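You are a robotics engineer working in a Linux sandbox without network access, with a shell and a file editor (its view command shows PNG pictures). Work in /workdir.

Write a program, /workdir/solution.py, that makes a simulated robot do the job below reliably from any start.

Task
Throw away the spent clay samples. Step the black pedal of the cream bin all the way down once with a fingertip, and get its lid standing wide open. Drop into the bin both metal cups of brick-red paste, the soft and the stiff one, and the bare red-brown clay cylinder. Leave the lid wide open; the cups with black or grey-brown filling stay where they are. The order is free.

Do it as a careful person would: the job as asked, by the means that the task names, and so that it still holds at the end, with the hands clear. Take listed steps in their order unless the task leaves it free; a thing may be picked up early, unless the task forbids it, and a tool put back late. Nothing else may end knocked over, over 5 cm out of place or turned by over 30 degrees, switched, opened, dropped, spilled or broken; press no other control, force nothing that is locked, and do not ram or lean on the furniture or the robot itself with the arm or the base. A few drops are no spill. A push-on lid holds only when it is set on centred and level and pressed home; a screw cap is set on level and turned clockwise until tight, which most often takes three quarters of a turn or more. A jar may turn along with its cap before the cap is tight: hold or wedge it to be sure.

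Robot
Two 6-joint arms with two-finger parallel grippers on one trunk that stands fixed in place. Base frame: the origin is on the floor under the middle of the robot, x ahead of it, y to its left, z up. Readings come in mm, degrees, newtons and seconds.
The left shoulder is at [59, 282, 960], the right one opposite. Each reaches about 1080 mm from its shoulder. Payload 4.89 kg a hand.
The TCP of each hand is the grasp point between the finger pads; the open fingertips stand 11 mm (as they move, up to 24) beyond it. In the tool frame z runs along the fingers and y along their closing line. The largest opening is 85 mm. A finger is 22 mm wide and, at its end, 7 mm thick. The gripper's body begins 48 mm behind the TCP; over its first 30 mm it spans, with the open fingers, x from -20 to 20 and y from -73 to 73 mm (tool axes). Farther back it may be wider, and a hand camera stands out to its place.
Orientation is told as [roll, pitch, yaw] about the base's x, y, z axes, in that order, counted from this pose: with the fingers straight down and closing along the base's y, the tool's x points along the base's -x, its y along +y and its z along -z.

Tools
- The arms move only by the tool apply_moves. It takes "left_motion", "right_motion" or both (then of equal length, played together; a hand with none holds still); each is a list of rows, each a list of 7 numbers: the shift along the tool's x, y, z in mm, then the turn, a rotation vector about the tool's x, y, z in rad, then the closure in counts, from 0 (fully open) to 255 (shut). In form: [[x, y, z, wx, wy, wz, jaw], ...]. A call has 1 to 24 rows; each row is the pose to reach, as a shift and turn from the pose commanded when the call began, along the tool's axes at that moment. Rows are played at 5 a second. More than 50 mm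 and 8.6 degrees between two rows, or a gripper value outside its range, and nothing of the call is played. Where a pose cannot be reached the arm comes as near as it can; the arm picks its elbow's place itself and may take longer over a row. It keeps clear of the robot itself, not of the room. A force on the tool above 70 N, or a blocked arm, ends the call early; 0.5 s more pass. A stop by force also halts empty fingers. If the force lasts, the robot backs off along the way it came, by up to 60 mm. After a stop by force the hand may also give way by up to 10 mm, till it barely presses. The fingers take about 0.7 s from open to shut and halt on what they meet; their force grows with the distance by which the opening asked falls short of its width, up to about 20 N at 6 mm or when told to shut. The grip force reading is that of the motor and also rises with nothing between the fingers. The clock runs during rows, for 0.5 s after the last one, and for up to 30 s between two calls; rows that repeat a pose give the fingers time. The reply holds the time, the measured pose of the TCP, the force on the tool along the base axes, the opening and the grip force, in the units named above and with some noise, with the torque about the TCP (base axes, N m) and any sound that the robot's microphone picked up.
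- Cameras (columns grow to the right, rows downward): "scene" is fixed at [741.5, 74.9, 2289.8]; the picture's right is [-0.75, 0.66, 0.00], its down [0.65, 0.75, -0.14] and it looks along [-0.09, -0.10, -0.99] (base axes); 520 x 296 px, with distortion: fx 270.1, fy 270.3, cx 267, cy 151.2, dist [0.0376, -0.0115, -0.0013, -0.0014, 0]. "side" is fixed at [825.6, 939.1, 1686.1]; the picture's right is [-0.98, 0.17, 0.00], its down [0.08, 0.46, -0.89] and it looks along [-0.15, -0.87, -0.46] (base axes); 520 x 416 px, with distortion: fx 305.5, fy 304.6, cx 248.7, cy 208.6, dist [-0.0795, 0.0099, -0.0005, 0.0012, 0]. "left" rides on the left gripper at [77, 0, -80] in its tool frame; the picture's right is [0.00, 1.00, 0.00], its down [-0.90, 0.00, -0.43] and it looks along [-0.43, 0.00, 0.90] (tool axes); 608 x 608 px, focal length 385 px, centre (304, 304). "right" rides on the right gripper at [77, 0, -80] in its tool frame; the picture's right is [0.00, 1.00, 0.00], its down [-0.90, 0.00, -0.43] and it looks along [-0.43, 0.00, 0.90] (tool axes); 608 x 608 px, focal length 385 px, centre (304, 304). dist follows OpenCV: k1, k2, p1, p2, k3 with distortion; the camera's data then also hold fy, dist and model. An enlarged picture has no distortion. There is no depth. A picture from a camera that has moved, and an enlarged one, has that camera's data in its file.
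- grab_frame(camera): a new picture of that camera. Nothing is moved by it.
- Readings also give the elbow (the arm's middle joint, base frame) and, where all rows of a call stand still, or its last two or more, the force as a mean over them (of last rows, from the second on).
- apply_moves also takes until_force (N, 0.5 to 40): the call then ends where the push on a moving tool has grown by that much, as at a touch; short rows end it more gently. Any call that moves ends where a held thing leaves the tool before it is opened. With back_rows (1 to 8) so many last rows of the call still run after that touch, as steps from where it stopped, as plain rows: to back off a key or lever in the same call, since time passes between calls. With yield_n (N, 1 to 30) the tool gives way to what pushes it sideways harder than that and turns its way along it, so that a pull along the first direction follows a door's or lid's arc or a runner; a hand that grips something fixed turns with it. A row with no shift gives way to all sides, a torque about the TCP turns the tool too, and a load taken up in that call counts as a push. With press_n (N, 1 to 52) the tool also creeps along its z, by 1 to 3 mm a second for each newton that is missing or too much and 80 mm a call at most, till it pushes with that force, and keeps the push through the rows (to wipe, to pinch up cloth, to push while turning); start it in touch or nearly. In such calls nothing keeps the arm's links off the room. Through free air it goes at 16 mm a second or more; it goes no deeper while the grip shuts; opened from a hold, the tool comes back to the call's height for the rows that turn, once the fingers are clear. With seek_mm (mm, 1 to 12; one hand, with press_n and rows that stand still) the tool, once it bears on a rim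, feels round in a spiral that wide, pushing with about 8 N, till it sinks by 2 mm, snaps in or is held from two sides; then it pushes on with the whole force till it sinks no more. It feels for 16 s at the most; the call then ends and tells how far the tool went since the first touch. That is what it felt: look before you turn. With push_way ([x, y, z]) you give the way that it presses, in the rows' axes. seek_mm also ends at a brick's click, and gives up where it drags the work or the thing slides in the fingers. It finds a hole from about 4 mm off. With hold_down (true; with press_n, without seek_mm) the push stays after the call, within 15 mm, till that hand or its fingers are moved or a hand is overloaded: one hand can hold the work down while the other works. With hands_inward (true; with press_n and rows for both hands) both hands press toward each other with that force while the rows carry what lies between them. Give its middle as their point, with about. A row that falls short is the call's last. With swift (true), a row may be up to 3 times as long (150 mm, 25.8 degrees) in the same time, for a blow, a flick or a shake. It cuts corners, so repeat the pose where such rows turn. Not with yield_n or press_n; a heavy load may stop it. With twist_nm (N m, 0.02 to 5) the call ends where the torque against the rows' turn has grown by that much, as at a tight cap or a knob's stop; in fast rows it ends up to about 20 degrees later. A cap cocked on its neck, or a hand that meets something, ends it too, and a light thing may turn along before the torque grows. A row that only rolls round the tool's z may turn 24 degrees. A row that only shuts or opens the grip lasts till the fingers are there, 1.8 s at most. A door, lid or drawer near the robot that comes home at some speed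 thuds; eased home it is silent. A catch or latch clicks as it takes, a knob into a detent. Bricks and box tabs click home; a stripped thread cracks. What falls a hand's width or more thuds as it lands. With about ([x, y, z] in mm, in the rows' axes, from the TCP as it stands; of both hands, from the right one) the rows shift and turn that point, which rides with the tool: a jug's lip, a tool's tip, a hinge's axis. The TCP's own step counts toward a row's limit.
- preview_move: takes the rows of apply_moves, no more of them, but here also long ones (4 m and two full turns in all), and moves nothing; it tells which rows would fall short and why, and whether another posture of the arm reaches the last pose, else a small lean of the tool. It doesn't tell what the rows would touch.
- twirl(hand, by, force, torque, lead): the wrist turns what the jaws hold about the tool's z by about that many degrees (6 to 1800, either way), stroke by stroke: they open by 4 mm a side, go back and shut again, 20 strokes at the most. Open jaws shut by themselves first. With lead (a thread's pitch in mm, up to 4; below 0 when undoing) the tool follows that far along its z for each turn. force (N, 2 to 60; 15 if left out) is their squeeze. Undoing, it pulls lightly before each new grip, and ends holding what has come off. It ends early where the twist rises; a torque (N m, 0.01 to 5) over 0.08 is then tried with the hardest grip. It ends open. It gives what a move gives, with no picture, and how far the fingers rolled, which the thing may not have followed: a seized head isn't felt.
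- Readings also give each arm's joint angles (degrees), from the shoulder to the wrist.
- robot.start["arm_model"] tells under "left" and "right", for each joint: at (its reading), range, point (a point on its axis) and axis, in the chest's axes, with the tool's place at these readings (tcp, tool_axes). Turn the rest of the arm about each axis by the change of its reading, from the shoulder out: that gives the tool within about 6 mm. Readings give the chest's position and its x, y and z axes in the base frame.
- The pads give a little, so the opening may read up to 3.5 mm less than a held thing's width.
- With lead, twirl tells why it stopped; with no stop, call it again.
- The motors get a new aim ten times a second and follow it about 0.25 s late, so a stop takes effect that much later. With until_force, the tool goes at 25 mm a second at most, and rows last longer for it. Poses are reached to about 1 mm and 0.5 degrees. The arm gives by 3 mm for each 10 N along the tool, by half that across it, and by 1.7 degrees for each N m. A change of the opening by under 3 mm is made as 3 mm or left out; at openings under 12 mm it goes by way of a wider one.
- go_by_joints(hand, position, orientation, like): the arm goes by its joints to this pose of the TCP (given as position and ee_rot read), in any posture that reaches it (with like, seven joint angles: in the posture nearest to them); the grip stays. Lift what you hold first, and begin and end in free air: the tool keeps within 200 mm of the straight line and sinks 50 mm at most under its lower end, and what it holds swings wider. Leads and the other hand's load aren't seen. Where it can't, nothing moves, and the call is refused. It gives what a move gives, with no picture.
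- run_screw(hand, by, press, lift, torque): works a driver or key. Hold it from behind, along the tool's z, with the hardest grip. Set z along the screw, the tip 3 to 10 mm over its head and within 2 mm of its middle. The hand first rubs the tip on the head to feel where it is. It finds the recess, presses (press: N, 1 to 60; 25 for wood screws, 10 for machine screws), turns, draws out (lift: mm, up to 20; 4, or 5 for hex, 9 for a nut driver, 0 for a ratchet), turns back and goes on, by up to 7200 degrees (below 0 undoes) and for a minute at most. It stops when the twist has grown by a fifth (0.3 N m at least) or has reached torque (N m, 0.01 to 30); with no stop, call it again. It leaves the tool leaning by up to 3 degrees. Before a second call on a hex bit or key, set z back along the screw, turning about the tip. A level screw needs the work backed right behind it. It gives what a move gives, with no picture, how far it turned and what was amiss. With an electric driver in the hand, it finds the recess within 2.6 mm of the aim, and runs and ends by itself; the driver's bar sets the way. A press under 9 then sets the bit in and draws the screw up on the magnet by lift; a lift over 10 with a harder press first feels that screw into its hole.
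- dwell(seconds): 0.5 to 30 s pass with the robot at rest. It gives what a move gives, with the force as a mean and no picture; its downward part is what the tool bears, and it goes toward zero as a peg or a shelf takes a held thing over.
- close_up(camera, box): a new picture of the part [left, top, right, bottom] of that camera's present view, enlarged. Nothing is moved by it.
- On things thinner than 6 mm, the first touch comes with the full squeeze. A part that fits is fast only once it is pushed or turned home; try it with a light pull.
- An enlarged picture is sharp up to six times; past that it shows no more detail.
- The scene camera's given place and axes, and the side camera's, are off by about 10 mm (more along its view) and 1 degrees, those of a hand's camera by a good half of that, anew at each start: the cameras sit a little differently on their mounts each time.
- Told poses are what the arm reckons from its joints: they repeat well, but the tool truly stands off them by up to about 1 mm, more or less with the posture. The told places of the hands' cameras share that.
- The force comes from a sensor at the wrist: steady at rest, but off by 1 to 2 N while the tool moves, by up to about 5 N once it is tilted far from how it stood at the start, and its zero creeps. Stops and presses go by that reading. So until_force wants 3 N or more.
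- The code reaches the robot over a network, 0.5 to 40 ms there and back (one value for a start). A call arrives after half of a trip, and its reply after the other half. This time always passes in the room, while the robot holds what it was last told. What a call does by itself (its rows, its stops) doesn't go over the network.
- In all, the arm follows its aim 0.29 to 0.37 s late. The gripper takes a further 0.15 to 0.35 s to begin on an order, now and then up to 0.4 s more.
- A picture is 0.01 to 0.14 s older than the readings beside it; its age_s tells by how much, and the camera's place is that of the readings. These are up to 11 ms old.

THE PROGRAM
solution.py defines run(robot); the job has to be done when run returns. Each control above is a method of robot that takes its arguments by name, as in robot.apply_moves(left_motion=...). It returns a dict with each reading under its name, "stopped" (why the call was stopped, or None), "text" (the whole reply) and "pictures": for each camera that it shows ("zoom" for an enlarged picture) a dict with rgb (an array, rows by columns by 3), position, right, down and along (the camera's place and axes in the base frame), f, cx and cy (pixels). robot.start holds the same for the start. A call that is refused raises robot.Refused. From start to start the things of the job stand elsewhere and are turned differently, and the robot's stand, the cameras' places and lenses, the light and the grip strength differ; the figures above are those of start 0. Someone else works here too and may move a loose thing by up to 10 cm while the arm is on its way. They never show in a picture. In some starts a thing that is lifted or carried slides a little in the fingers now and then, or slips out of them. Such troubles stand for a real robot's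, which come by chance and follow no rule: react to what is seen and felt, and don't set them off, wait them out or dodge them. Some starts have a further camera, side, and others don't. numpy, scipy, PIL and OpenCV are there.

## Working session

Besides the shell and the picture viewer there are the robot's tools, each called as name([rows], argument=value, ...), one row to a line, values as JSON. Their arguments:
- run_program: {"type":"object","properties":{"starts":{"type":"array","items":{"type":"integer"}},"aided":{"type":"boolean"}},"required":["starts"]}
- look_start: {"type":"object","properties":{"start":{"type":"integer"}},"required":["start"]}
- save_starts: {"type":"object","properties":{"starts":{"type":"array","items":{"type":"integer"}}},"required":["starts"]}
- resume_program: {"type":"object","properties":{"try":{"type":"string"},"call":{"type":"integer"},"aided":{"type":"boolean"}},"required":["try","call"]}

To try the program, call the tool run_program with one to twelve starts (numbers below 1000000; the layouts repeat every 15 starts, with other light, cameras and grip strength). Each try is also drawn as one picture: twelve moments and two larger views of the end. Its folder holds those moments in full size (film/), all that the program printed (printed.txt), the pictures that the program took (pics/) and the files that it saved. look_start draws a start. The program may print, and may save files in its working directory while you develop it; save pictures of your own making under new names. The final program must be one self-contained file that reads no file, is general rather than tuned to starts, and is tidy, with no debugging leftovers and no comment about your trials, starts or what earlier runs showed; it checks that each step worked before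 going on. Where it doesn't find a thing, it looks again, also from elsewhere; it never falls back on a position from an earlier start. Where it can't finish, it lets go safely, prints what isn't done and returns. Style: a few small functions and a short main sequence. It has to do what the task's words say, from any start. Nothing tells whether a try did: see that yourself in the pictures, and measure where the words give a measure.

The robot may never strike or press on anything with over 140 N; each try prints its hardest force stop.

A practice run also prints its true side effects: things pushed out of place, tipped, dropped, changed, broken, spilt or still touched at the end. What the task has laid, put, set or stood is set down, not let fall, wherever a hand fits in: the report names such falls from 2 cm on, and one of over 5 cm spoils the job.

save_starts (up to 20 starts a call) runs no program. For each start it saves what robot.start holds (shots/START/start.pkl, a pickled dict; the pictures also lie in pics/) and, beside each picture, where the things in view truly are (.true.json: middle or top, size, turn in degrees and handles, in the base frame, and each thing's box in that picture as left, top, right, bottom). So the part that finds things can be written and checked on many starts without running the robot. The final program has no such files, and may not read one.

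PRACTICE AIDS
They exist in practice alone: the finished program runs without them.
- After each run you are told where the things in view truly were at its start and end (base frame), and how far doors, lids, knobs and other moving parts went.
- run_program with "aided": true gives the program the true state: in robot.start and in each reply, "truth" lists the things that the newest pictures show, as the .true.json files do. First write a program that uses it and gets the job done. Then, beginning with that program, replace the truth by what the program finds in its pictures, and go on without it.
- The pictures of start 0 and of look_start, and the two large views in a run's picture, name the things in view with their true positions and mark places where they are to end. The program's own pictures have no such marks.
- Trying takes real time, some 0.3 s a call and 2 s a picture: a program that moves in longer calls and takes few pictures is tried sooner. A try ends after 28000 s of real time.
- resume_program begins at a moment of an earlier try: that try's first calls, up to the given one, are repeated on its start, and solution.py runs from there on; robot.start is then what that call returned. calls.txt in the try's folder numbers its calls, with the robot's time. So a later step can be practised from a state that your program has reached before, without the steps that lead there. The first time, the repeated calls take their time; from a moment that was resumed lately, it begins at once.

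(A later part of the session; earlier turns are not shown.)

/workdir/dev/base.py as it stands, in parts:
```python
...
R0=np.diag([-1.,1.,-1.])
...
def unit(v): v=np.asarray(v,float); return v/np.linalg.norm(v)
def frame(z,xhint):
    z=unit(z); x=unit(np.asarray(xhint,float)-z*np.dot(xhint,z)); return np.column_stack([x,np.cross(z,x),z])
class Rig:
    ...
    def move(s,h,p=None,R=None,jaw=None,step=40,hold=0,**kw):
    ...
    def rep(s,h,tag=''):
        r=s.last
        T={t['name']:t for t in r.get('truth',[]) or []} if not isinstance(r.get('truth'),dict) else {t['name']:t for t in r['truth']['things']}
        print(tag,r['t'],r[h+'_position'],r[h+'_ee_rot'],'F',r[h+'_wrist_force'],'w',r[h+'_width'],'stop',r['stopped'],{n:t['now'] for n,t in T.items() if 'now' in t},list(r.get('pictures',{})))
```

```bash
cd /workdir; ls runs/002_start0 runs/002_start0/*/; sed -e "s/'sealant[^,]*,[^,)}]*[,)}]//g" runs/002_start0/printed.txt | cut -c1-200; head -20 runs/002_start0/calls.txt
```

```text
runs/002_start0:
calls.txt
film
film.png
pics
printed.txt
solution.py

runs/002_start0/film/:
00_0s.png
01_6s.png
02_6s.png
03_11s.png
04_17s.png
05_17s.png
06_22s.png
07_22s.png
08_27s.png
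09_35s.png
10_35s.png
11_35s.png

runs/002_start0/pics/:
000_left.json
000_left.png
000_right.json
000_right.png
000_scene.json
000_scene.png
000_side.json
000_side.png
003_right.json
003_right.png
004_zoom.json
004_zoom.png
008_side.json
008_side.png
010_side.json
010_side.png
012_side.json
012_side.png
015_side.json
015_side.png
017_side.json
017_side.png
019_side.json
019_side.png
021_side.json
021_side.png
024_side.json
024_side.png
026_side.json
026_side.png
028_side.json
028_side.png
030_side.json
030_side.png
033_side.json
033_side.png
034_zoom.json
034_zoom.png
036_side.json
036_side.png
038_side.json
038_side.png
040_side.json
040_side.png
043_side.json
043_side.png
045_side.json
045_side.png
047_side.json
047_side.png
050_side.json
050_side.png
[{'name': 'pedal', 'centre': [580.0, -250.0, 909.0], 'handles': [[577.0, -250.0, 914.0]], 'moves': 'turns', 'axis': [0.0, -1.0, 0.0], 'pivot': [825.0, -250.0, 906.0], 'now': -0.0, 'shut_open': [0.0, 6
 2.1 [500.2, -250.0, 1100.6] [0.1, -24.9, -0.1] F [0.3, 0.8, -1.9] w 0.0 stop None {'pedal': -0.0, 'pedal bin lid': -0.0} []
t: 2.1
left_position: [512.6, 282.1, 1229.3]
left_ee_rot: [0.0, 0.1, 0.0]
left_wrist_force: [-0.1, -0.2, -0.1]
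left_ft_torque: [0.01, -0.01, 0.01]
left_width: 85.3
left_gripper_force: 0.1
left_joint angles: [0.5, -3.8, 0.0, 80.9, 77.0, 90.0, 0.5]
left_elbow: [31.8, 413.1, 1383.9]
right_position: [500.2, -250.0, 1100.6]
right_ee_rot: [0.1, -24.9, -0.1]
right_wrist_force: [0.3, 0.8, -1.9]
right_ft_torque: [-0.14, -0.08, 0.02]
right_width: 0.0
right_gripper_force: 15.2
right_joint angles: [5.9, -16.1, 0.0, 119.4, 128.1, 92.5, 5.4]
right_elbow: [-58.1, -425.0, 1367.9]
right joints allow a turn about the tool's z of: [170.0, -180.0]
chest position: [-0.2, -0.1, 960.0]
chest axes: [[1.0, 0.0, 0.0], [0.0, 1.0, 0.0], [0.0, 0.0, 1.0]]
dict_keys(['stopped', 'text', 't', 'left_position', 'left_ee_rot', 'left_wrist_force', 'left_ft_torque', 'left_width', 'left_gripper_force', 'left_joint angles', 'left_elbow', 'right_position', 'right
 3.5 [561.6, -249.8, 965.3] [0.0, -24.8, 0.0] F [0.0, 1.1, -2.1] w 0.0 stop None {'pedal': -0.0, 'pedal bin lid': -0.0, 'bath cabinet left drawer': 0.0} []
 6.3 [562.1, -250.1, 939.9] [-0.3, -25.2, 0.1] F [0.4, 0.9, -1.6] w 0.0 stop stopped in row 11 (right hand): the force on the tool changed by as much as was asked; the commanded pose now lies on the r
t: 6.3
left_position: [512.6, 282.1, 1229.3]
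left_ee_rot: [0.0, 0.1, 0.0]
left_wrist_force: [-0.4, 0.2, -0.1]
left_ft_torque: [-0.06, -0.05, -0.02]
left_width: 85.3
left_gripper_force: 0.1
left_joint angles: [0.5, -3.8, 0.0, 80.9, 77.0, 90.0, 0.5]
left_elbow: [31.8, 413.1, 1383.9]
right_position: [562.1, -250.1, 939.9]
right_ee_rot: [-0.3, -25.2, 0.1]
right_wrist_force: [0.4, 0.9, -1.6]
right_ft_torque: [-0.13, -0.12, 0.02]
right_width: 0.0
right_gripper_force: 10.2
right_joint angles: [5.2, 4.7, 0.0, 128.2, 158.1, 92.5, 4.6]
right_elbow: [93.9, -410.1, 1384.0]
right joints allow a turn about the tool's z of: [170.0, -180.0]
chest position: [-0.2, -0.1, 960.0]
chest axes: [[1.0, 0.0, 0.0], [0.0, 1.0, 0.0], [0.0, 0.0, 1.0]]
stopped in row 11 (right hand): the force on the tool changed by as much as was asked; the commanded pose now lies on the row's line, as far along as the tool got
 7.6 [562.0, -250.1, 939.8] [-0.3, -25.4, 0.1] F [-0.8, 0.3, 6.6] w 0.0 stop None {'pedal': 0.0, 'pedal bin lid': -0.0,   []
[('pedal', 0.0), ('pedal bin lid', -0.0), (, (, (, ('bath cabinet left drawer', 0.0)]
 8.9 [561.8, -250.1, 937.6] [-0.3, -25.6, 0.1] F [-1.4, -0.1, 11.1] w 0.0 stop None {'pedal': 0.5, 'pedal bin lid': 5.0,   []
[('pedal', 0.5), ('pedal bin lid', 5.0), (, (, (, ('bath cabinet left drawer', 0.0)]
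 10.1 [561.7, -250.0, 933.8] [-0.3, -25.6, 0.1] F [-0.2, 0.4, 11.1] w 0.0 stop None {'pedal': 1.3, 'pedal bin lid': 14.1,   []
[('pedal', 1.3), ('pedal bin lid', 14.1), (, (, (, ('bath cabinet left drawer', 0.0)]
 11.4 [561.7, -250.1, 929.8] [-0.3, -25.6, 0.1] F [-1.0, -0.5, 10.7] w 0.0 stop None {'pedal': 2.2, 'pedal bin lid': 23.5,  'bath cabinet left drawer': 0.0, 'sealant penetrometer start button': -0.0} 
[('pedal', 2.2), ('pedal bin lid', 23.5), (, (, ('bath cabinet left drawer', 0.0), (]
 12.7 [561.9, -250.1, 925.2] [-0.3, -25.5, 0.1] F [-1.2, 0.5, 9.1] w 0.0 stop None {'pedal': 3.2, 'pedal bin lid': 33.7,   []
[('pedal', 3.2), ('pedal bin lid', 33.7), (, ('bath cabinet left drawer', 0.0), (, (]
 14.0 [562.1, -250.2, 920.2] [-0.3, -25.5, 0.1] F [0.0, 0.4, 7.8] w 0.0 stop None {'pedal': 4.3, 'pedal bin lid': 45.4, 'bath cabinet left drawer': 0.0,  'sealant penetrometer start button': -0.0} []
[('pedal', 4.3), ('pedal bin lid', 45.4), ('bath cabinet left drawer', 0.0), (, (, (]
 15.2 [562.6, -250.1, 915.5] [-0.3, -25.5, 0.1] F [-0.8, 0.4, 5.6] w 0.0 stop None {'pedal': 5.3, 'pedal bin lid': 55.7, 'bath cabinet left drawer': 0.0,  'sealant penetrometer start button': -0.0} []
[('pedal', 5.3), ('pedal bin lid', 55.7), ('bath cabinet left drawer', 0.0), (, (, (]
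 16.5 [562.9, -250.1, 911.4] [-0.3, -25.4, 0.1] F [0.7, 0.2, 4.0] w 0.0 stop None {'pedal': 6.3, 'pedal bin lid': 65.6, 'bath cabinet left drawer': 0.0,  'sealant penetrometer start button': -0.0} []
[('pedal', 6.3), ('pedal bin lid', 65.7), ('bath cabinet left drawer', 0.0), (, (, (]
 17.8 [562.6, -250.1, 910.2] [-0.2, -25.7, 0.1] F [0.7, 2.1, 11.3] w 0.0 stop None {'pedal': 6.5, 'pedal bin lid': 68.2, 'bath cabinet left drawer': 0.0,  'sealant penetrometer start button': -0.0} []
[('pedal', 6.5), ('pedal bin lid', 68.2), ('bath cabinet left drawer', 0.0), (, (, (]
 19.1 [562.5, -250.1, 910.1] [-0.2, -25.9, 0.1] F [-0.6, 1.8, 20.3] w 0.0 stop None {'pedal': 6.5, 'pedal bin lid': 68.2, 'bath cabinet left drawer': 0.0,  'sealant penetrometer start button': -0.0} [
[('pedal', 6.5), ('pedal bin lid', 68.2), ('bath cabinet left drawer', 0.0), (, (, (]
 20.3 [562.4, -250.1, 910.0] [-0.2, -26.1, 0.1] F [-1.5, 1.6, 29.5] w 0.0 stop None {'pedal': 6.5, 'pedal bin lid': 68.2, 'bath cabinet left drawer': 0.0,  'sealant penetrometer start button': -0.0} [
[('pedal', 6.5), ('pedal bin lid', 68.2), ('bath cabinet left drawer', 0.0), (, (, (]
 21.6 [562.3, -250.1, 909.9] [-0.2, -26.4, 0.1] F [-2.2, 1.1, 38.6] w 0.0 stop None {'pedal': 6.5, 'pedal bin lid': 68.2, 'bath cabinet left drawer': 0.0,  'sealant penetrometer start button': -0.0} [
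[('pedal', 6.5), ('pedal bin lid', 68.2), ('bath cabinet left drawer', 0.0), (, (, (]
t: 21.6
left_position: [511.6, 282.5, 1229.7]
left_ee_rot: [0.0, 0.0, 0.0]
left_wrist_force: [-0.3, -0.1, 0.1]
left_mean force: [-0.34, -0.14, 0.1]
left_ft_torque: [-0.02, -0.03, -0.01]
left_width: 85.3
left_gripper_force: 0.1
left_joint angles: [0.5, -3.8, 0.0, 80.9, 77.0, 90.0, 0.5]
left_elbow: [31.8, 413.1, 1383.9]
right_position: [562.3, -250.1, 909.9]
right_ee_rot: [-0.2, -26.4, 0.1]
right_wrist_force: [-2.2, 1.1, 38.6]
right_mean force: [-2.35, 1.09, 38.13]
right_ft_torque: [-0.09, -0.06, 0.04]
right_width: 0.0
right_gripper_force: 10.0
right_joint angles: [5.2, 8.8, 0.0, 130.7, 165.7, 92.4, 4.6]
right_elbow: [123.9, -407.1, 1379.9]
right joints allow a turn about the tool's z of: [170.0, -180.0]
chest position: [-0.7, 0.4, 960.1]
chest axes: [[1.0, 0.0, 0.0008], [0.0, 1.0, -0.0004], [-0.0008, 0.0004, 1.0]]
 22.9 [562.5, -250.1, 910.1] [-0.2, -26.0, 0.1] F [-0.1, 1.5, 20.2] w 0.0 stop None {'pedal': 6.5, 'pedal bin lid': 68.2, 'bath cabinet left drawer': 0.0,  'sealant penetrometer start button': -0.0} [
[('pedal', 6.5), ('pedal bin lid', 68.2), ('bath cabinet left drawer', 0.0), (, (, (]
 24.2 [561.8, -250.3, 910.1] [-0.3, -25.4, 0.1] F [-0.2, 0.4, 2.2] w 0.0 stop None {'pedal': 6.5, 'pedal bin lid': 68.2, 'bath cabinet left drawer': 0.0,  'sealant penetrometer start button': -0.0} []
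[('pedal', 6.5), ('pedal bin lid', 68.2), ('bath cabinet left drawer', 0.0), (, (, (]
 25.5 [561.9, -250.3, 918.1] [-0.3, -25.3, 0.1] F [-0.5, 1.1, 2.8] w 0.0 stop None {'pedal': 4.8, 'pedal bin lid': 50.3, 'bath cabinet left drawer': 0.0,  'sealant penetrometer start button': -0.0} []
[('pedal', 4.8), ('pedal bin lid', 50.2), ('bath cabinet left drawer', 0.0), (, (, (]
 26.8 [561.4, -250.0, 927.9] [-0.3, -25.4, 0.1] F [-1.4, 0.1, 5.9] w 0.0 stop None {'pedal': 2.6, 'pedal bin lid': 27.7,  'bath cabinet left drawer': 0.0, 'sealant penetrometer start button': -0.0} []
[('pedal', 2.6), ('pedal bin lid', 27.7), (, (, ('bath cabinet left drawer', 0.0), (]
 28.0 [561.4, -250.0, 936.9] [-0.3, -25.5, 0.1] F [-0.1, 0.5, 7.2] w 0.0 stop None {'pedal': 0.7, 'pedal bin lid': 7.3,   []
[('pedal', 0.7), ('pedal bin lid', 7.2), (, (, (, ('bath cabinet left drawer', 0.0)]
 29.3 [561.4, -250.1, 940.4] [-0.3, -25.2, 0.1] F [-0.2, 0.6, -2.0] w 0.0 stop None {'pedal': -0.0, 'pedal bin lid': -0.0,   []
[('pedal', -0.0), ('pedal bin lid', -0.0), (, (, (, ('bath cabinet left drawer', 0.0)]
t: 34.9
left_position: [512.4, 282.1, 1229.3]
left_ee_rot: [0.0, 0.1, 0.0]
left_wrist_force: [0.0, -0.7, -0.1]
left_mean force: [-0.08, -0.62, 0.01]
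left_ft_torque: [0.08, 0.0, -0.01]
left_width: 85.3
left_gripper_force: 0.1
left_joint angles: [0.5, -3.8, 0.0, 80.9, 77.0, 90.0, 0.5]
left_elbow: [31.8, 413.1, 1383.9]
right_position: [561.4, -250.1, 940.4]
right_ee_rot: [-0.3, -25.3, 0.1]
right_wrist_force: [0.2, 0.8, -2.0]
right_mean force: [0.13, 0.8, -1.97]
right_ft_torque: [-0.14, -0.1, -0.01]
right_width: 0.0
right_gripper_force: 15.3
right_joint angles: [5.2, 4.6, 0.0, 128.3, 158.0, 92.5, 4.6]
right_elbow: [94.0, -409.9, 1384.0]
chest position: [0.2, -0.0, 959.9]
chest axes: [[1.0, 0.0, 0.0], [0.0, 1.0, 0.0], [0.0, 0.0, 1.0]]
[('pedal', -0.0), ('pedal bin lid', -0.0), (, (, (, ('bath cabinet left drawer', 0.0)]
1 2.1 s apply_moves
2 3.5 s apply_moves
3 3.5 s grab_frame
4 3.6 s close_up
5 6.3 s apply_moves
6 7.6 s apply_moves
7 7.6 s grab_frame
8 8.9 s apply_moves
9 8.9 s grab_frame
10 10.1 s apply_moves
11 10.2 s grab_frame
12 11.4 s apply_moves
13 11.4 s grab_frame
14 12.7 s apply_moves
15 12.7 s grab_frame
16 14.0 s apply_moves
17 14.0 s grab_frame
18 15.2 s apply_moves
19 15.3 s grab_frame
20 16.5 s apply_moves
```

View /workdir/runs/002_start0/film.png

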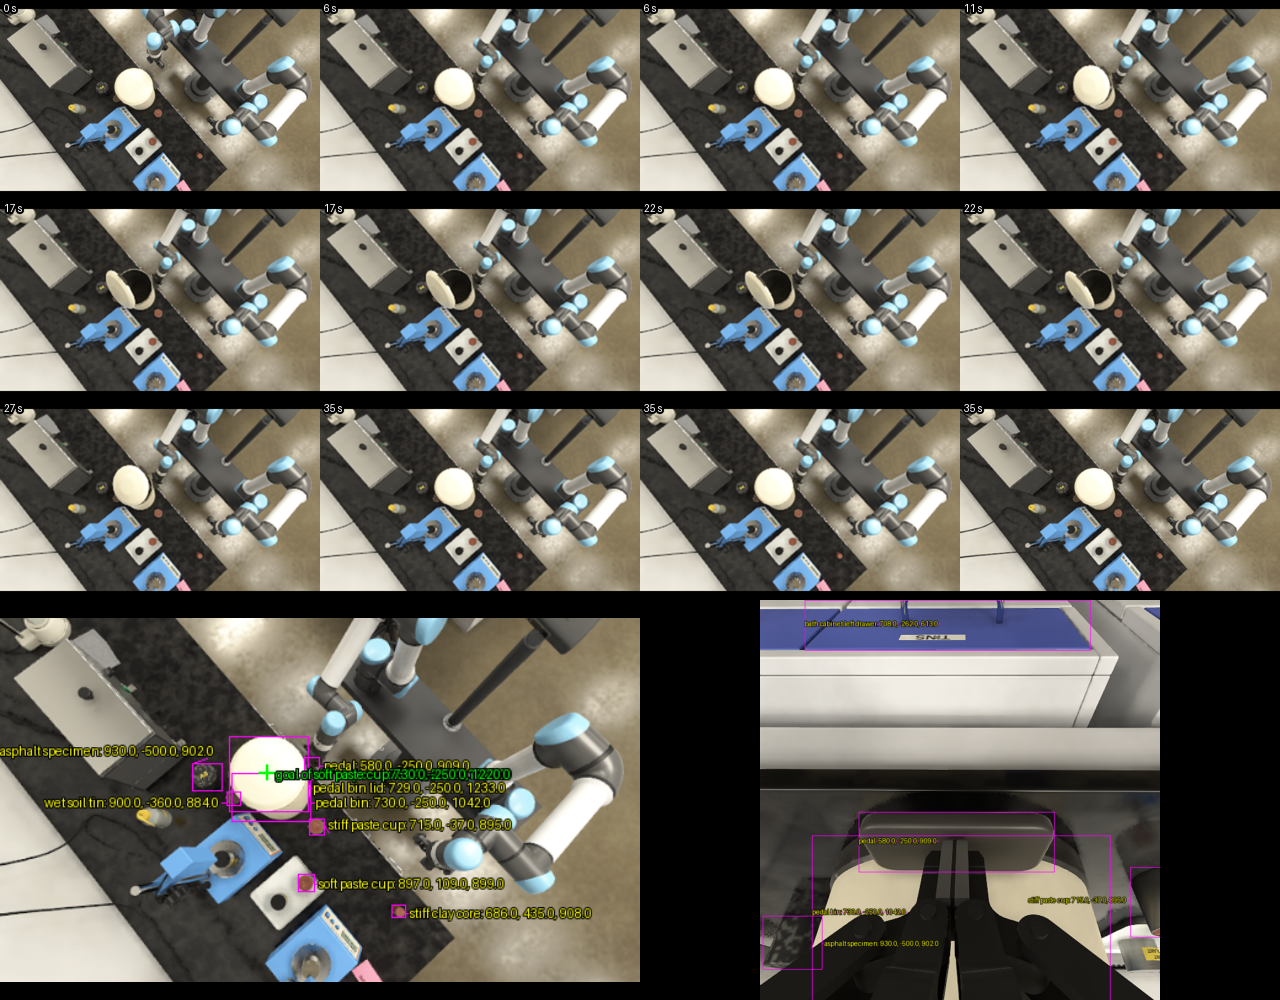

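```bash
cd /workdir; python3 -c "
import cv2,numpy as np
a=[cv2.imread('runs/002_start0/pics/'+n) for n in ['003_right.png','004_zoom.png','034_zoom.png']]
print([x.shape for x in a])
cv2.imwrite('dev/t.png',np.hstack([cv2.resize(x,(int(x.shape[1]*640/x.shape[0]),640)) for x in a]))"; cat runs/002_start0/pics/004_zoom.json
```

```text
[(608, 608, 3), (417, 520, 3), (417, 520, 3)]
{"position": [825.6, 939.1, 1686.1], "right": [-0.9846, 0.1746, 0.0], "down": [0.0812, 0.4577, -0.8854], "along": [-0.1546, -0.8718, -0.4649], "f": 695.7, "cx": 257.2, "cy": 252.1, "age_s": 0.077}
```

View /workdir/dev/t.png

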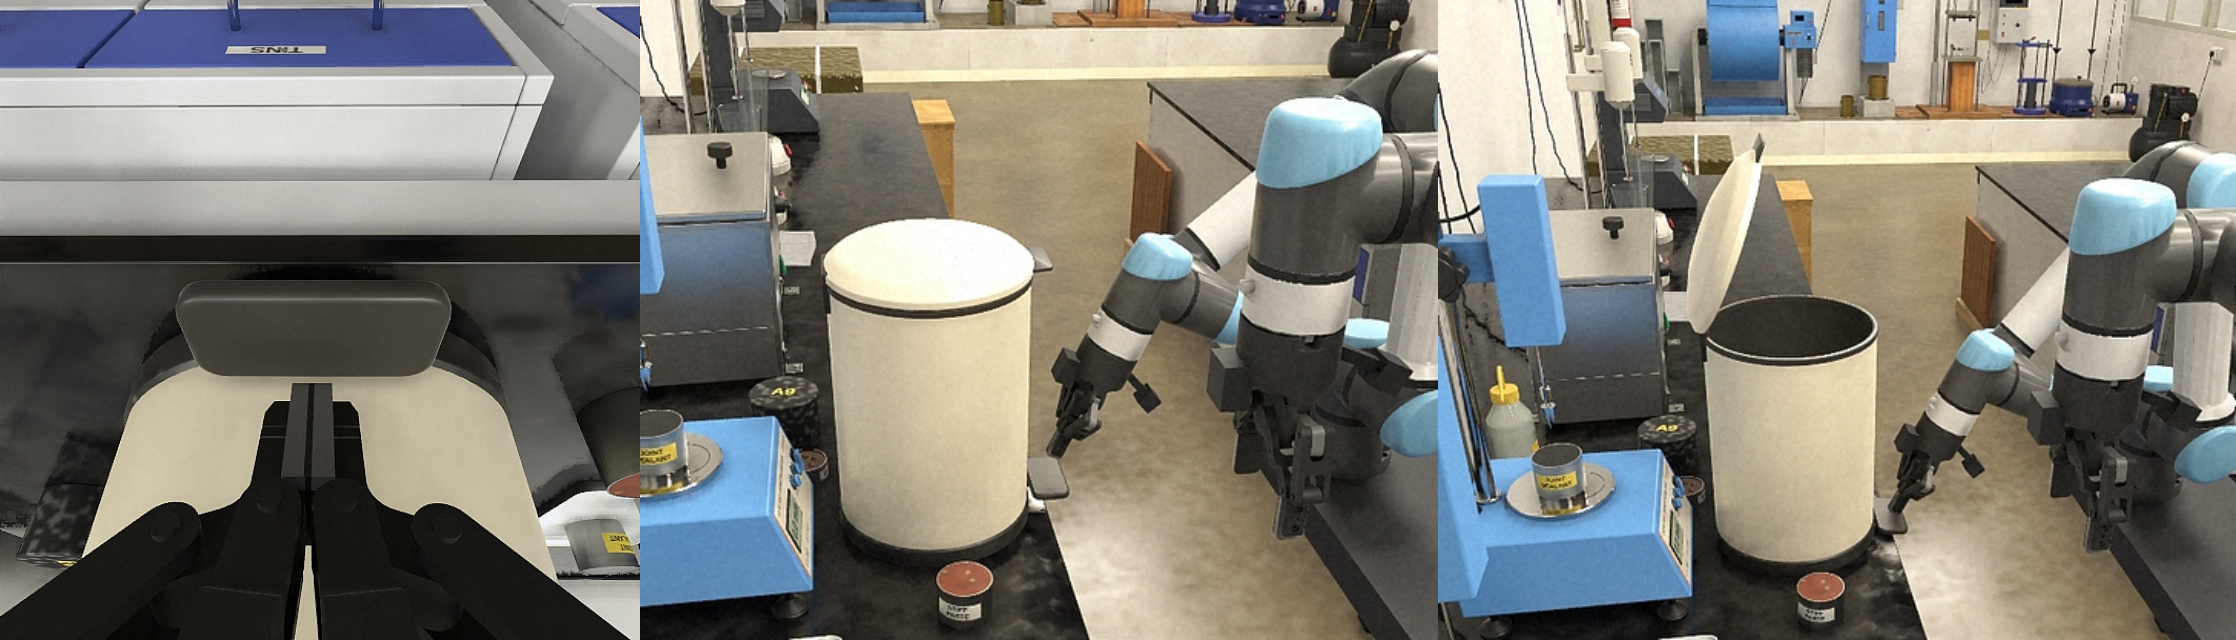

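```bash
cd /workdir; cat >> dev/base.py <<'E'
def truth(r): return {t['name']:t for t in r['truth']}
E
sed -i "s/{n:t\['now'\] for n,t in T.items() if 'now' in t}/{n:t['now'] for n,t in T.items() if n.startswith('pedal') and 'now' in t}/" dev/base.py
cat dev/base.py > solution.py; cat >> solution.py <<'E'
def run(robot):
    g=Rig(robot)
    T=truth(robot.start)
    h='right'
    t=np.radians(25)
    R=frame([np.sin(t),0,-np.cos(t)],[-1,0,0])
    c=np.array(T['pedal']['centre'])
    g.move(h,[c[0]-80,c[1],1100],R,jaw=255); g.rep(h)
    top=np.array([c[0]-18,c[1],940.])
    for step in (8,12,17,25,34,45):
        g.move(h,top+[0,0,10],R,step=20); g.rep(h)
        n=int(np.ceil(45/step))
        rows=[[*map(float,R.T@[0,0,-min(45,step*k+(45-step*n))]),0,0,0,255] for k in range(1,n+1)]
        g.last=robot.apply_moves(right_motion=rows); g.rep(h,f'step {step}')
        print([l for l in g.last['text'].split('\n') if 'sound' in l or 'hear' in l])
        g.last=robot.dwell(seconds=1.5); g.rep(h)
        if truth(g.last)['pedal bin lid']['now']>85: break
    g.move(h,top+[0,0,30],R,step=10); g.rep(h)
    r=robot.close_up(camera='side',box=[130,70,340,280])
    g.last=robot.dwell(seconds=3); g.rep(h)
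E
```

```text
(no output)
```

run_program(starts=[0,1,5,6], aided=true)

```text
start 0: the program ran to its end; ended at 36 s after 22 calls; force stops 1, the hardest at 128 N; side effects: none; picture: runs/003_start0/film.png
truly, at the start (base frame, mm): pedal middle [580.0, -250.0, 909.0], turned to -0.0 degrees (shut 0.0, open 6.0); pedal bin lid middle [729.0, -250.0, 1233.0], turned to -0.0 degrees (shut 0.0, open 94.0); stiff paste cup middle [715.0, -37.0, 895.0], turned 158.0 degrees; pedal bin middle [730.0, -250.0, 1042.0], turned -90.0 degrees; stiff clay core middle [686.0, 435.0, 908.0], turned 116.0 degrees; soft paste cup middle [897.0, 109.0, 899.0], turned -72.0 degrees
truly, at the end (base frame, mm): pedal middle [582.0, -250.0, 909.0], turned to -0.0 degrees (shut 0.0, open 6.0); pedal bin lid middle [731.0, -250.0, 1233.0], turned to -0.0 degrees (shut 0.0, open 94.0); stiff paste cup middle [715.0, -37.0, 895.0], turned 158.0 degrees; pedal bin middle [732.0, -250.0, 1042.0], turned -90.0 degrees; stiff clay core middle [686.0, 435.0, 908.0], turned 116.0 degrees; soft paste cup middle [897.0, 109.0, 899.0], turned -72.0 degrees; sealant penetrometer power switch middle [899.0, -237.0, 973.0], turned to 7.0 degrees (shut -7.0, open 7.0); sealant penetrometer zero button middle [901.0, -208.0, 979.0], slid to -0.0 (shut 0.0, open 4.0); sealant penetrometer start button middle [901.0, -180.0, 979.0], slid to -0.0 (shut 0.0, open 4.0); wet soil tin middle [900.0, -360.0, 884.0], turned -90.0 degrees; bath cabinet left drawer middle [708.0, -262.0, 613.0], slid to 0.0 (shut 0.0, open 360.0); asphalt specimen middle [930.0, -500.0, 902.0], turned 171.0 degrees
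truly, parts that move: pedal turns from 0 (shut) to 6 (open) degrees: -0 at the start, -0 to 6.5 on the way, -0 at the end; pedal bin lid turns from 0 (shut) to 94 (open) degrees: -0 at the start, -0 to 73.6 on the way, -0 at the end; bath cabinet left drawer slides from 0 (shut) to 360 (open) mm: 0 at the start, 0 to 0 on the way, 0 at the end; sealant penetrometer power switch turns from -7 (shut) to 7 (open) degrees: 7 at the start, 7 to 7 on the way, 7 at the end; sealant penetrometer zero button slides from 0 (shut) to 4 (open) mm: -0 at the start, -0 to -0 on the way, -0 at the end; sealant penetrometer start button slides from 0 (shut) to 4 (open) mm: -0 at the start, -0 to -0 on the way, -0 at the end
 -250.1, 910.2] [-0.1, -25.6, 0.0] F [1.5, -1.4, 10.8] w 0.0 stop None {'pedal': 6.5, 'pedal bin lid': 68.2} []
 9.4 [561.1, -250.2, 943.8] [0.2, -24.5, -0.2] F [0.7, 1.2, -1.7] w 0.0 stop None {'pedal': -0.0, 'pedal bin lid': 49.6} []
step 12 10.8 [562.2, -250.1, 910.0] [0.2, -25.3, -0.2] F [2.2, 0.6, 20.5] w 0.0 stop None {'pedal': 6.5, 'pedal bin lid': 68.2} []
['heard: click']
 12.9 [562.2, -250.1, 910.0] [0.2, -25.4, -0.2] F [2.4, 0.8, 20.3] w 0.0 stop None {'pedal': 6.5, 'pedal bin lid': 68.2} []
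 14.3 [561.6, -249.6, 939.4] [0.1, -23.9, 0.3] F [0.0, 0.7, -2.4] w 0.0 stop None {'pedal': 0.2, 'pedal bin lid': 33.7} []
step 17 15.5 [562.4, -250.0, 909.9] [0.1, -25.1, 0.3] F [2.8, 1.0, 30.3] w 0.0 stop None {'pedal': 6.5, 'pedal bin lid': 69.5} []
['heard: thud, click']
 17.5 [562.4, -250.0, 909.8] [0.1, -25.1, 0.3] F [1.9, 1.0, 31.1] w 0.0 stop None {'pedal': 6.5, 'pedal bin lid': 68.2} []
 18.8 [561.0, -249.9, 934.6] [0.1, -23.9, -0.2] F [-0.3, 0.3, -2.1] w 0.0 stop None {'pedal': 1.2, 'pedal bin lid': 48.1} []
step 25 19.8 [562.4, -249.5, 909.7] [0.0, -25.4, -0.2] F [2.2, -1.0, 41.1] w 0.0 stop None {'pedal': 6.5, 'pedal bin lid': 72.0} []
['heard: click']
 21.9 [562.4, -249.5, 909.7] [0.0, -25.4, -0.2] F [1.3, -0.8, 41.8] w 0.0 stop None {'pedal': 6.5, 'pedal bin lid': 68.2} []
 23.1 [560.5, -250.3, 929.8] [-0.4, -23.5, 0.5] F [0.2, 0.1, -1.4] w 0.0 stop None {'pedal': 2.2, 'pedal bin lid': 51.6} []
step 34 24.3 [561.6, -250.0, 909.9] [-0.5, -24.3, 0.5] F [-2.6, -1.4, 2.8] w 0.0 stop stopped in row 2 (right hand): the force on the tool passed its limit at 128 N (the readings are from after the stop); the commanded pose is now the measured one {'pedal': 6.5, 'pedal bin lid': 73.6} []
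[]
 26.3 [561.7, -250.0, 909.9] [-0.5, -24.3, 0.5] F [-2.2, -0.4, 2.0] w 0.0 stop None {'pedal': 6.5, 'pedal bin lid': 68.2} []
 27.6 [562.2, -250.7, 948.9] [0.0, -25.2, 0.3] F [-0.2, 1.1, -2.6] w 0.0 stop None {'pedal': -0.0, 'pedal bin lid': 33.2} []
step 45 28.4 [563.7, -250.4, 910.0] [0.0, -25.8, 0.3] F [7.1, 1.3, 9.9] w 0.0 stop None {'pedal': 6.5, 'pedal bin lid': 68.9} []
['heard: thud, click']
 30.4 [562.6, -250.5, 910.1] [0.0, -25.6, 0.3] F [-1.9, 0.8, 11.7] w 0.0 stop None {'pedal': 6.5, 'pedal bin lid': 68.2} []
 32.3 [562.2, -250.0, 964.3] [-0.1, -24.6, -0.1] F [0.2, 1.1, -2.9] w 0.0 stop None {'pedal': -0.0, 'pedal bin lid': -0.0} []
 35.9 [562.3, -250.0, 964.2] [-0.1, -24.6, -0.1] F [0.3, 1.1, -2.9] w 0.0 stop None {'pedal': -0.0, 'pedal bin lid': -0.0} []

start 1: the program ran to its end; ended at 35 s after 22 calls; force stops 1, the hardest at 70 N; side effects: none; picture: runs/003_start1/film.png
truly, at the start (base frame, mm): pedal middle [630.0, -200.0, 909.0], turned to -0.0 degrees (shut 0.0, open 6.0); pedal bin lid middle [779.0, -200.0, 1233.0], turned to -0.0 degrees (shut 0.0, open 94.0); stiff paste cup middle [819.0, -16.0, 895.0], turned 8.0 degrees; pedal bin middle [780.0, -200.0, 1042.0], turned -90.0 degrees; stiff clay core middle [824.0, 415.0, 908.0], turned 165.0 degrees; soft paste cup middle [945.0, 189.0, 899.0], turned -160.0 degrees
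truly, at the end (base frame, mm): pedal middle [631.0, -200.0, 909.0], turned to -0.0 degrees (shut 0.0, open 6.0); pedal bin lid middle [780.0, -200.0, 1233.0], turned to -0.0 degrees (shut 0.0, open 94.0); stiff paste cup middle [819.0, -16.0, 895.0], turned 8.0 degrees; pedal bin middle [781.0, -200.0, 1042.0], turned -90.0 degrees; stiff clay core middle [824.0, 415.0, 908.0], turned 165.0 degrees; soft paste cup middle [945.0, 189.0, 899.0], turned -160.0 degrees; sealant penetrometer power switch middle [949.0, -187.0, 973.0], turned to 7.0 degrees (shut -7.0, open 7.0); sealant penetrometer zero button middle [951.0, -158.0, 979.0], slid to -0.0 (shut 0.0, open 4.0); sealant penetrometer start button middle [951.0, -130.0, 979.0], slid to -0.0 (shut 0.0, open 4.0); bath cabinet left drawer middle [758.0, -212.0, 613.0], slid to 0.0 (shut 0.0, open 360.0); asphalt specimen middle [980.0, -450.0, 902.0], turned 171.0 degrees
truly, parts that move: pedal turns from 0 (shut) to 6 (open) degrees: -0 at the start, -0 to 6.5 on the way, -0 at the end; pedal bin lid turns from 0 (shut) to 94 (open) degrees: -0 at the start, -0 to 71.8 on the way, -0 at the end; bath cabinet left drawer slides from 0 (shut) to 360 (open) mm: 0 at the start, 0 to 0 on the way, 0 at the end; sealant penetrometer power switch turns from -7 (shut) to 7 (open) degrees: 7 at the start, 7 to 7 on the way, 7 at the end; sealant penetrometer zero button slides from 0 (shut) to 4 (open) mm: -0 at the start, -0 to -0 on the way, -0 at the end; sealant penetrometer start button slides from 0 (shut) to 4 (open) mm: -0 at the start, -0 to -0 on the way, -0 at the end
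0.5] [0.0, -25.6, 0.2] F [0.4, -1.0, 13.8] w 0.0 stop None {'pedal': 6.5, 'pedal bin lid': 68.2} []
 8.9 [612.2, -199.8, 944.2] [-0.2, -24.5, 0.2] F [0.6, -0.5, -0.4] w 0.0 stop None {'pedal': -0.0, 'pedal bin lid': 48.6} []
step 12 10.4 [612.8, -199.6, 910.5] [-0.2, -25.5, 0.2] F [3.0, -0.9, 22.8] w 0.0 stop None {'pedal': 6.5, 'pedal bin lid': 68.2} []
['heard: click']
 12.4 [612.8, -199.6, 910.5] [-0.2, -25.5, 0.2] F [3.0, -1.0, 22.4] w 0.0 stop None {'pedal': 6.5, 'pedal bin lid': 68.2} []
 13.5 [611.3, -200.4, 938.6] [0.0, -24.0, -0.2] F [0.2, -0.7, -0.6] w 0.0 stop None {'pedal': 0.4, 'pedal bin lid': 51.6} []
step 17 14.9 [611.5, -200.9, 910.6] [0.1, -24.6, -0.3] F [-3.2, -1.4, 4.5] w 0.0 stop stopped in row 3 (right hand): the force on the tool passed its limit at 70 N (the readings are from after the stop); the commanded pose is now the measured one {'pedal': 6.5, 'pedal bin lid': 68.1} []
['heard: click']
 17.0 [611.6, -200.9, 910.6] [0.1, -24.7, -0.3] F [-2.5, -1.4, 4.1] w 0.0 stop None {'pedal': 6.5, 'pedal bin lid': 68.1} []
 18.0 [612.6, -199.5, 949.1] [0.1, -24.8, -0.3] F [0.4, -0.9, -1.1] w 0.0 stop None {'pedal': -0.0, 'pedal bin lid': 42.8} []
step 25 19.1 [613.5, -199.3, 910.5] [0.1, -25.7, 0.1] F [1.6, -1.7, 14.3] w 0.0 stop None {'pedal': 6.5, 'pedal bin lid': 68.8} []
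['heard: click']
 21.1 [613.4, -199.3, 910.5] [0.1, -25.8, 0.0] F [2.0, -1.1, 14.4] w 0.0 stop None {'pedal': 6.5, 'pedal bin lid': 68.2} []
 22.2 [611.7, -200.0, 943.6] [-0.2, -24.5, 0.1] F [0.5, -1.0, -0.9] w 0.0 stop None {'pedal': -0.0, 'pedal bin lid': 48.8} []
step 34 23.3 [612.5, -200.1, 910.3] [-0.1, -25.5, 0.1] F [3.4, -0.7, 23.7] w 0.0 stop None {'pedal': 6.5, 'pedal bin lid': 69.7} []
['heard: click']
 25.3 [612.5, -200.1, 910.3] [-0.1, -25.5, 0.0] F [3.5, -0.6, 23.0] w 0.0 stop None {'pedal': 6.5, 'pedal bin lid': 68.2} []
 26.4 [611.3, -200.6, 938.0] [0.1, -23.8, 0.0] F [0.4, -0.6, -1.1] w 0.0 stop None {'pedal': 0.5, 'pedal bin lid': 51.3} []
step 45 27.2 [612.1, -199.8, 909.9] [0.2, -25.1, -0.1] F [1.0, -1.8, 36.0] w 0.0 stop None {'pedal': 6.5, 'pedal bin lid': 71.8} []
['heard: click']
 29.3 [612.1, -199.8, 909.9] [0.2, -25.1, -0.1] F [1.8, -1.8, 35.3] w 0.0 stop None {'pedal': 6.5, 'pedal bin lid': 68.2} []
 31.3 [611.5, -200.1, 953.3] [0.1, -23.8, 0.0] F [1.0, -1.4, -1.3] w 0.0 stop None {'pedal': -0.0, 'pedal bin lid': -0.0} []
 34.9 [611.5, -200.1, 953.8] [0.1, -23.8, 0.0] F [0.7, -1.4, -1.3] w 0.0 stop None {'pedal': -0.0, 'pedal bin lid': -0.0} []

start 5: the program ran to its end; ended at 36 s after 22 calls; force stops 1, the hardest at 112 N; side effects: none; picture: runs/003_start5/film.png
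truly, at the start (base frame, mm): pedal middle [630.0, -250.0, 909.0], turned to -0.0 degrees (shut 0.0, open 6.0); pedal bin lid middle [779.0, -250.0, 1233.0], turned to -0.0 degrees (shut 0.0, open 94.0); stiff paste cup middle [826.0, 131.0, 895.0], turned 11.0 degrees; pedal bin middle [780.0, -250.0, 1042.0], turned -90.0 degrees; stiff clay core middle [703.0, 328.0, 908.0], turned 115.0 degrees; soft paste cup middle [986.0, 126.0, 899.0], turned -1.0 degrees
truly, at the end (base frame, mm): pedal middle [632.0, -250.0, 909.0], turned to -0.0 degrees (shut 0.0, open 6.0); pedal bin lid middle [781.0, -250.0, 1233.0], turned to -0.0 degrees (shut 0.0, open 94.0); stiff paste cup middle [826.0, 131.0, 895.0], turned 11.0 degrees; pedal bin middle [782.0, -250.0, 1042.0], turned -90.0 degrees; stiff clay core middle [703.0, 328.0, 908.0], turned 115.0 degrees; soft paste cup middle [986.0, 126.0, 899.0], turned -1.0 degrees; sealant penetrometer power switch middle [949.0, -237.0, 973.0], turned to 7.0 degrees (shut -7.0, open 7.0); sealant penetrometer zero button middle [951.0, -208.0, 979.0], slid to -0.0 (shut 0.0, open 4.0); sealant penetrometer start button middle [951.0, -180.0, 979.0], slid to -0.0 (shut 0.0, open 4.0); wet soil tin middle [950.0, -360.0, 884.0], turned -90.0 degrees; bath cabinet left drawer middle [758.0, -262.0, 613.0], slid to 0.0 (shut 0.0, open 360.0)
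truly, parts that move: pedal turns from 0 (shut) to 6 (open) degrees: -0 at the start, -0 to 6.5 on the way, -0 at the end; pedal bin lid turns from 0 (shut) to 94 (open) degrees: -0 at the start, -0 to 74.3 on the way, -0 at the end; bath cabinet left drawer slides from 0 (shut) to 360 (open) mm: 0 at the start, 0 to 0 on the way, 0 at the end; sealant penetrometer power switch turns from -7 (shut) to 7 (open) degrees: 7 at the start, 7 to 7 on the way, 7 at the end; sealant penetrometer zero button slides from 0 (shut) to 4 (open) mm: -0 at the start, -0 to -0 on the way, -0 at the end; sealant penetrometer start button slides from 0 (shut) to 4 (open) mm: -0 at the start, -0 to -0 on the way, -0 at the end
k']
 7.9 [613.6, -249.6, 910.3] [-0.2, -25.7, 0.0] F [-1.1, -0.4, 10.6] w 0.0 stop None {'pedal': 6.5, 'pedal bin lid': 68.2} []
 8.9 [611.7, -249.8, 944.5] [0.1, -24.5, 0.2] F [-1.0, 0.1, -1.0] w 0.0 stop None {'pedal': -0.0, 'pedal bin lid': 48.4} []
step 12 10.4 [613.0, -249.9, 910.1] [0.2, -25.2, 0.2] F [-0.5, -0.1, 21.8] w 0.0 stop None {'pedal': 6.5, 'pedal bin lid': 68.2} []
['heard: click']
 12.4 [613.0, -249.9, 910.0] [0.2, -25.3, 0.2] F [0.1, 0.1, 21.2] w 0.0 stop None {'pedal': 6.5, 'pedal bin lid': 68.2} []
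 13.7 [611.0, -250.1, 939.7] [0.1, -24.5, -0.2] F [-1.4, 0.0, -0.7] w 0.0 stop None {'pedal': 0.1, 'pedal bin lid': 42.7} []
step 17 14.9 [611.7, -249.8, 909.9] [0.2, -25.5, -0.3] F [-1.5, 0.1, 31.1] w 0.0 stop None {'pedal': 6.5, 'pedal bin lid': 69.3} []
['heard: click']
 17.0 [611.6, -249.9, 909.9] [0.2, -25.5, -0.3] F [-1.9, 0.2, 31.1] w 0.0 stop None {'pedal': 6.5, 'pedal bin lid': 68.2} []
 18.2 [612.0, -249.8, 934.4] [-0.2, -23.9, 0.3] F [-1.4, -0.1, -0.7] w 0.0 stop None {'pedal': 1.3, 'pedal bin lid': 47.4} []
step 25 19.3 [612.9, -249.8, 909.7] [-0.2, -25.2, 0.2] F [-0.5, -0.1, 40.0] w 0.0 stop None {'pedal': 6.5, 'pedal bin lid': 72.2} []
['heard: click']
 21.3 [612.9, -249.8, 909.7] [-0.2, -25.2, 0.2] F [-1.4, -0.3, 41.2] w 0.0 stop None {'pedal': 6.5, 'pedal bin lid': 68.2} []
 22.6 [611.3, -250.9, 930.1] [0.1, -23.8, 0.1] F [-1.4, 0.4, -0.6] w 0.0 stop None {'pedal': 2.2, 'pedal bin lid': 51.0} []
step 34 23.7 [612.1, -250.8, 909.4] [0.0, -25.4, 0.1] F [-2.5, -2.5, 51.2] w 0.0 stop None {'pedal': 6.5, 'pedal bin lid': 73.7} []
[]
 25.7 [612.1, -250.8, 909.4] [0.0, -25.4, 0.1] F [-3.1, -2.0, 52.1] w 0.0 stop None {'pedal': 6.5, 'pedal bin lid': 68.2} []
 27.0 [611.3, -249.8, 925.2] [0.1, -23.1, 0.1] F [-1.0, -0.2, -0.1] w 0.0 stop None {'pedal': 3.2, 'pedal bin lid': 53.9} []
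step 45 28.0 [612.4, -249.7, 910.0] [0.0, -24.3, 0.1] F [-3.3, 0.5, 3.2] w 0.0 stop stopped in row 1 (right hand): the force on the tool passed its limit at 112 N (the readings are from after the stop); the commanded pose is now the measured one {'pedal': 6.5, 'pedal bin lid': 74.3} []
[]
 30.1 [612.4, -249.8, 910.1] [0.0, -24.5, 0.1] F [-0.4, 0.0, 2.0] w 0.0 stop None {'pedal': 6.5, 'pedal bin lid': 68.2} []
 31.9 [611.6, -250.0, 969.0] [0.4, -24.9, -0.1] F [-1.0, 0.2, -1.0] w 0.0 stop None {'pedal': -0.0, 'pedal bin lid': -0.0} []
 35.5 [611.6, -250.0, 969.0] [0.4, -24.9, -0.1] F [-0.9, 0.3, -1.0] w 0.0 stop None {'pedal': -0.0, 'pedal bin lid': -0.0} []

start 6: the program ran to its end; ended at 36 s after 22 calls; force stops 2, the hardest at 70 N; side effects: none; picture: runs/003_start6/film.png
truly, at the start (base frame, mm): pedal middle [580.0, -200.0, 909.0], turned to -0.0 degrees (shut 0.0, open 6.0); pedal bin lid middle [729.0, -200.0, 1233.0], turned to -0.0 degrees (shut 0.0, open 94.0); stiff paste cup middle [792.0, -15.0, 895.0], turned -76.0 degrees; pedal bin middle [730.0, -200.0, 1042.0], turned -90.0 degrees; stiff clay core middle [653.0, 308.0, 908.0], turned 31.0 degrees; soft paste cup middle [921.0, 182.0, 899.0], turned 37.0 degrees
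truly, at the end (base frame, mm): pedal middle [581.0, -200.0, 909.0], turned to -0.0 degrees (shut 0.0, open 6.0); pedal bin lid middle [730.0, -200.0, 1233.0], turned to -0.0 degrees (shut 0.0, open 94.0); stiff paste cup middle [792.0, -15.0, 895.0], turned -76.0 degrees; pedal bin middle [731.0, -200.0, 1042.0], turned -90.0 degrees; stiff clay core middle [653.0, 308.0, 908.0], turned 31.0 degrees; soft paste cup middle [921.0, 182.0, 899.0], turned 37.0 degrees; sealant penetrometer power switch middle [899.0, -187.0, 973.0], turned to 7.0 degrees (shut -7.0, open 7.0); sealant penetrometer zero button middle [901.0, -158.0, 979.0], slid to -0.0 (shut 0.0, open 4.0); sealant penetrometer start button middle [901.0, -130.0, 979.0], slid to -0.0 (shut 0.0, open 4.0); wet soil tin middle [900.0, -310.0, 884.0], turned -90.0 degrees; bath cabinet left drawer middle [708.0, -212.0, 613.0], slid to 0.0 (shut 0.0, open 360.0); asphalt specimen middle [930.0, -450.0, 902.0], turned 171.0 degrees
truly, parts that move: pedal turns from 0 (shut) to 6 (open) degrees: -0 at the start, -0 to 6.5 on the way, -0 at the end; pedal bin lid turns from 0 (shut) to 94 (open) degrees: -0 at the start, -0 to 68.8 on the way, -0 at the end; bath cabinet left drawer slides from 0 (shut) to 360 (open) mm: 0 at the start, 0 to 0 on the way, 0 at the end; sealant penetrometer power switch turns from -7 (shut) to 7 (open) degrees: 7 at the start, 7 to 7 on the way, 7 at the end; sealant penetrometer zero button slides from 0 (shut) to 4 (open) mm: -0 at the start, -0 to -0 on the way, -0 at the end; sealant penetrometer start button slides from 0 (shut) to 4 (open) mm: -0 at the start, -0 to -0 on the way, -0 at the end
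 F [-1.2, 1.0, 0.5] w 0.0 stop None {'pedal': -0.0, 'pedal bin lid': 46.3} []
step 12 11.7 [561.5, -200.0, 910.3] [0.4, -25.4, 0.1] F [-3.7, 0.4, 3.9] w 0.0 stop stopped in row 4 (right hand): the force on the tool passed its limit at 70 N (the readings are from after the stop); the commanded pose is now the measured one {'pedal': 6.5, 'pedal bin lid': 68.1} []
['heard: click']
 13.7 [562.0, -199.9, 910.8] [0.5, -25.6, 0.1] F [-2.1, 0.6, 3.1] w 0.0 stop None {'pedal': 6.4, 'pedal bin lid': 67.1} []
 14.8 [561.9, -200.8, 949.0] [-0.1, -25.2, -0.2] F [-0.7, 1.3, 0.5] w 0.0 stop None {'pedal': -0.0, 'pedal bin lid': 32.0} []
step 17 16.2 [563.0, -200.3, 910.4] [-0.2, -25.7, -0.2] F [-0.3, 0.5, 15.6] w 0.0 stop None {'pedal': 6.5, 'pedal bin lid': 68.2} []
['heard: thud, click']
 18.2 [563.0, -200.3, 910.4] [-0.2, -25.7, -0.2] F [0.5, 0.6, 14.7] w 0.0 stop None {'pedal': 6.5, 'pedal bin lid': 68.2} []
 19.3 [561.5, -200.6, 943.8] [0.1, -24.3, 0.2] F [-0.7, 1.3, 0.3] w 0.0 stop None {'pedal': -0.0, 'pedal bin lid': 45.9} []
step 25 20.4 [562.6, -200.4, 910.1] [0.1, -25.2, 0.1] F [0.7, -0.7, 26.4] w 0.0 stop None {'pedal': 6.5, 'pedal bin lid': 68.3} []
['heard: click']
 22.4 [562.6, -200.4, 910.1] [0.1, -25.2, 0.1] F [1.2, -0.1, 25.8] w 0.0 stop None {'pedal': 6.5, 'pedal bin lid': 68.2} []
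 23.6 [561.0, -199.9, 938.7] [0.0, -24.1, 0.2] F [-0.7, 1.0, 0.3] w 0.0 stop None {'pedal': 0.4, 'pedal bin lid': 49.4} []
step 34 24.9 [560.9, -199.7, 910.0] [0.0, -24.8, 0.2] F [-3.3, 1.2, 4.0] w 0.0 stop stopped in row 2 (right hand): the force on the tool passed its limit at 70 N (the readings are from after the stop); the commanded pose is now the measured one {'pedal': 6.5, 'pedal bin lid': 68.2} []
['heard: click']
 26.9 [561.1, -199.7, 910.1] [0.1, -25.0, 0.2] F [-2.6, 0.9, 3.5] w 0.0 stop None {'pedal': 6.5, 'pedal bin lid': 68.1} []
 28.0 [562.5, -200.4, 950.0] [0.1, -25.1, 0.1] F [-0.7, 0.9, 0.6] w 0.0 stop None {'pedal': -0.0, 'pedal bin lid': 38.8} []
step 45 29.0 [563.8, -199.9, 910.4] [0.1, -25.6, 0.1] F [1.1, 0.5, 14.1] w 0.0 stop None {'pedal': 6.5, 'pedal bin lid': 68.8} []
['heard: click']
 31.0 [563.8, -199.9, 910.4] [0.1, -25.6, 0.1] F [2.1, 0.4, 13.8] w 0.0 stop None {'pedal': 6.5, 'pedal bin lid': 68.2} []
 32.9 [561.5, -200.3, 964.8] [0.0, -24.6, -0.3] F [-1.0, 1.1, 0.1] w 0.0 stop None {'pedal': -0.0, 'pedal bin lid': -0.0} []
 36.4 [561.5, -200.3, 964.7] [0.0, -24.6, -0.3] F [-1.2, 1.0, 0.1] w 0.0 stop None {'pedal': -0.0, 'pedal bin lid': -0.0} []
```

```bash
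cd /workdir; cat dev/base.py > solution.py; cat >> solution.py <<'E'
def run(robot):
    g=Rig(robot)
    out=[]
    def snap(tag,cam,box=None):
        r=robot.grab_frame(camera=cam) if box is None else robot.close_up(camera=cam,box=box)
        out.append((tag,list(r['pictures'].values())[0],{k:v for k,v in r.items() if k not in('pictures',)}))
    # left camera looks along -y at the right hand
    look=unit([0,-1,-0.05])
    t=np.arctan2(.43,.9)
    Rl=Rot.from_rotvec([0,0,np.radians(-80)]).as_matrix()@frame([np.sin(np.radians(62)),0,-np.cos(np.radians(62))],[-1,0,0])
    g.move('left',[470,200,1380],Rl); g.rep('left')
    for yaw,jaw in((0,0),(90,0),(90,255),(45,100)):
        g.move('right',[480,-260,1300],Rot.from_rotvec([0,0,np.radians(yaw)]).as_matrix()@R0,jaw=jaw,hold=5); g.rep('right')
        snap(f'hand{yaw}_{jaw}','left')
    g.move('right',[420,-400,1300],R0,jaw=0)
    g.move('left',[512,282,1229],R0)
    g.move('left',[750,130,1150],frame([.2,0,-1],[-1,0,0]),hold=3); g.rep('left'); snap('tray','left')
    g.move('left',[650,130,1080],frame([1,0,-.8],[-1,0,0]),hold=3); g.rep('left'); snap('tray2','left')
    g.move('left',[650,300,1200],frame([1,0,-.5],[-1,0,0]),hold=3); g.rep('left'); snap('pen','left')
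    snap('sz','scene',[130,70,350,290])
    snap('sz2','scene',[170,80,280,180])
    snap('side','side',[0,100,280,410])
    pickle.dump(out,open('geo.pkl','wb'))
E
```

```text
(no output)
```

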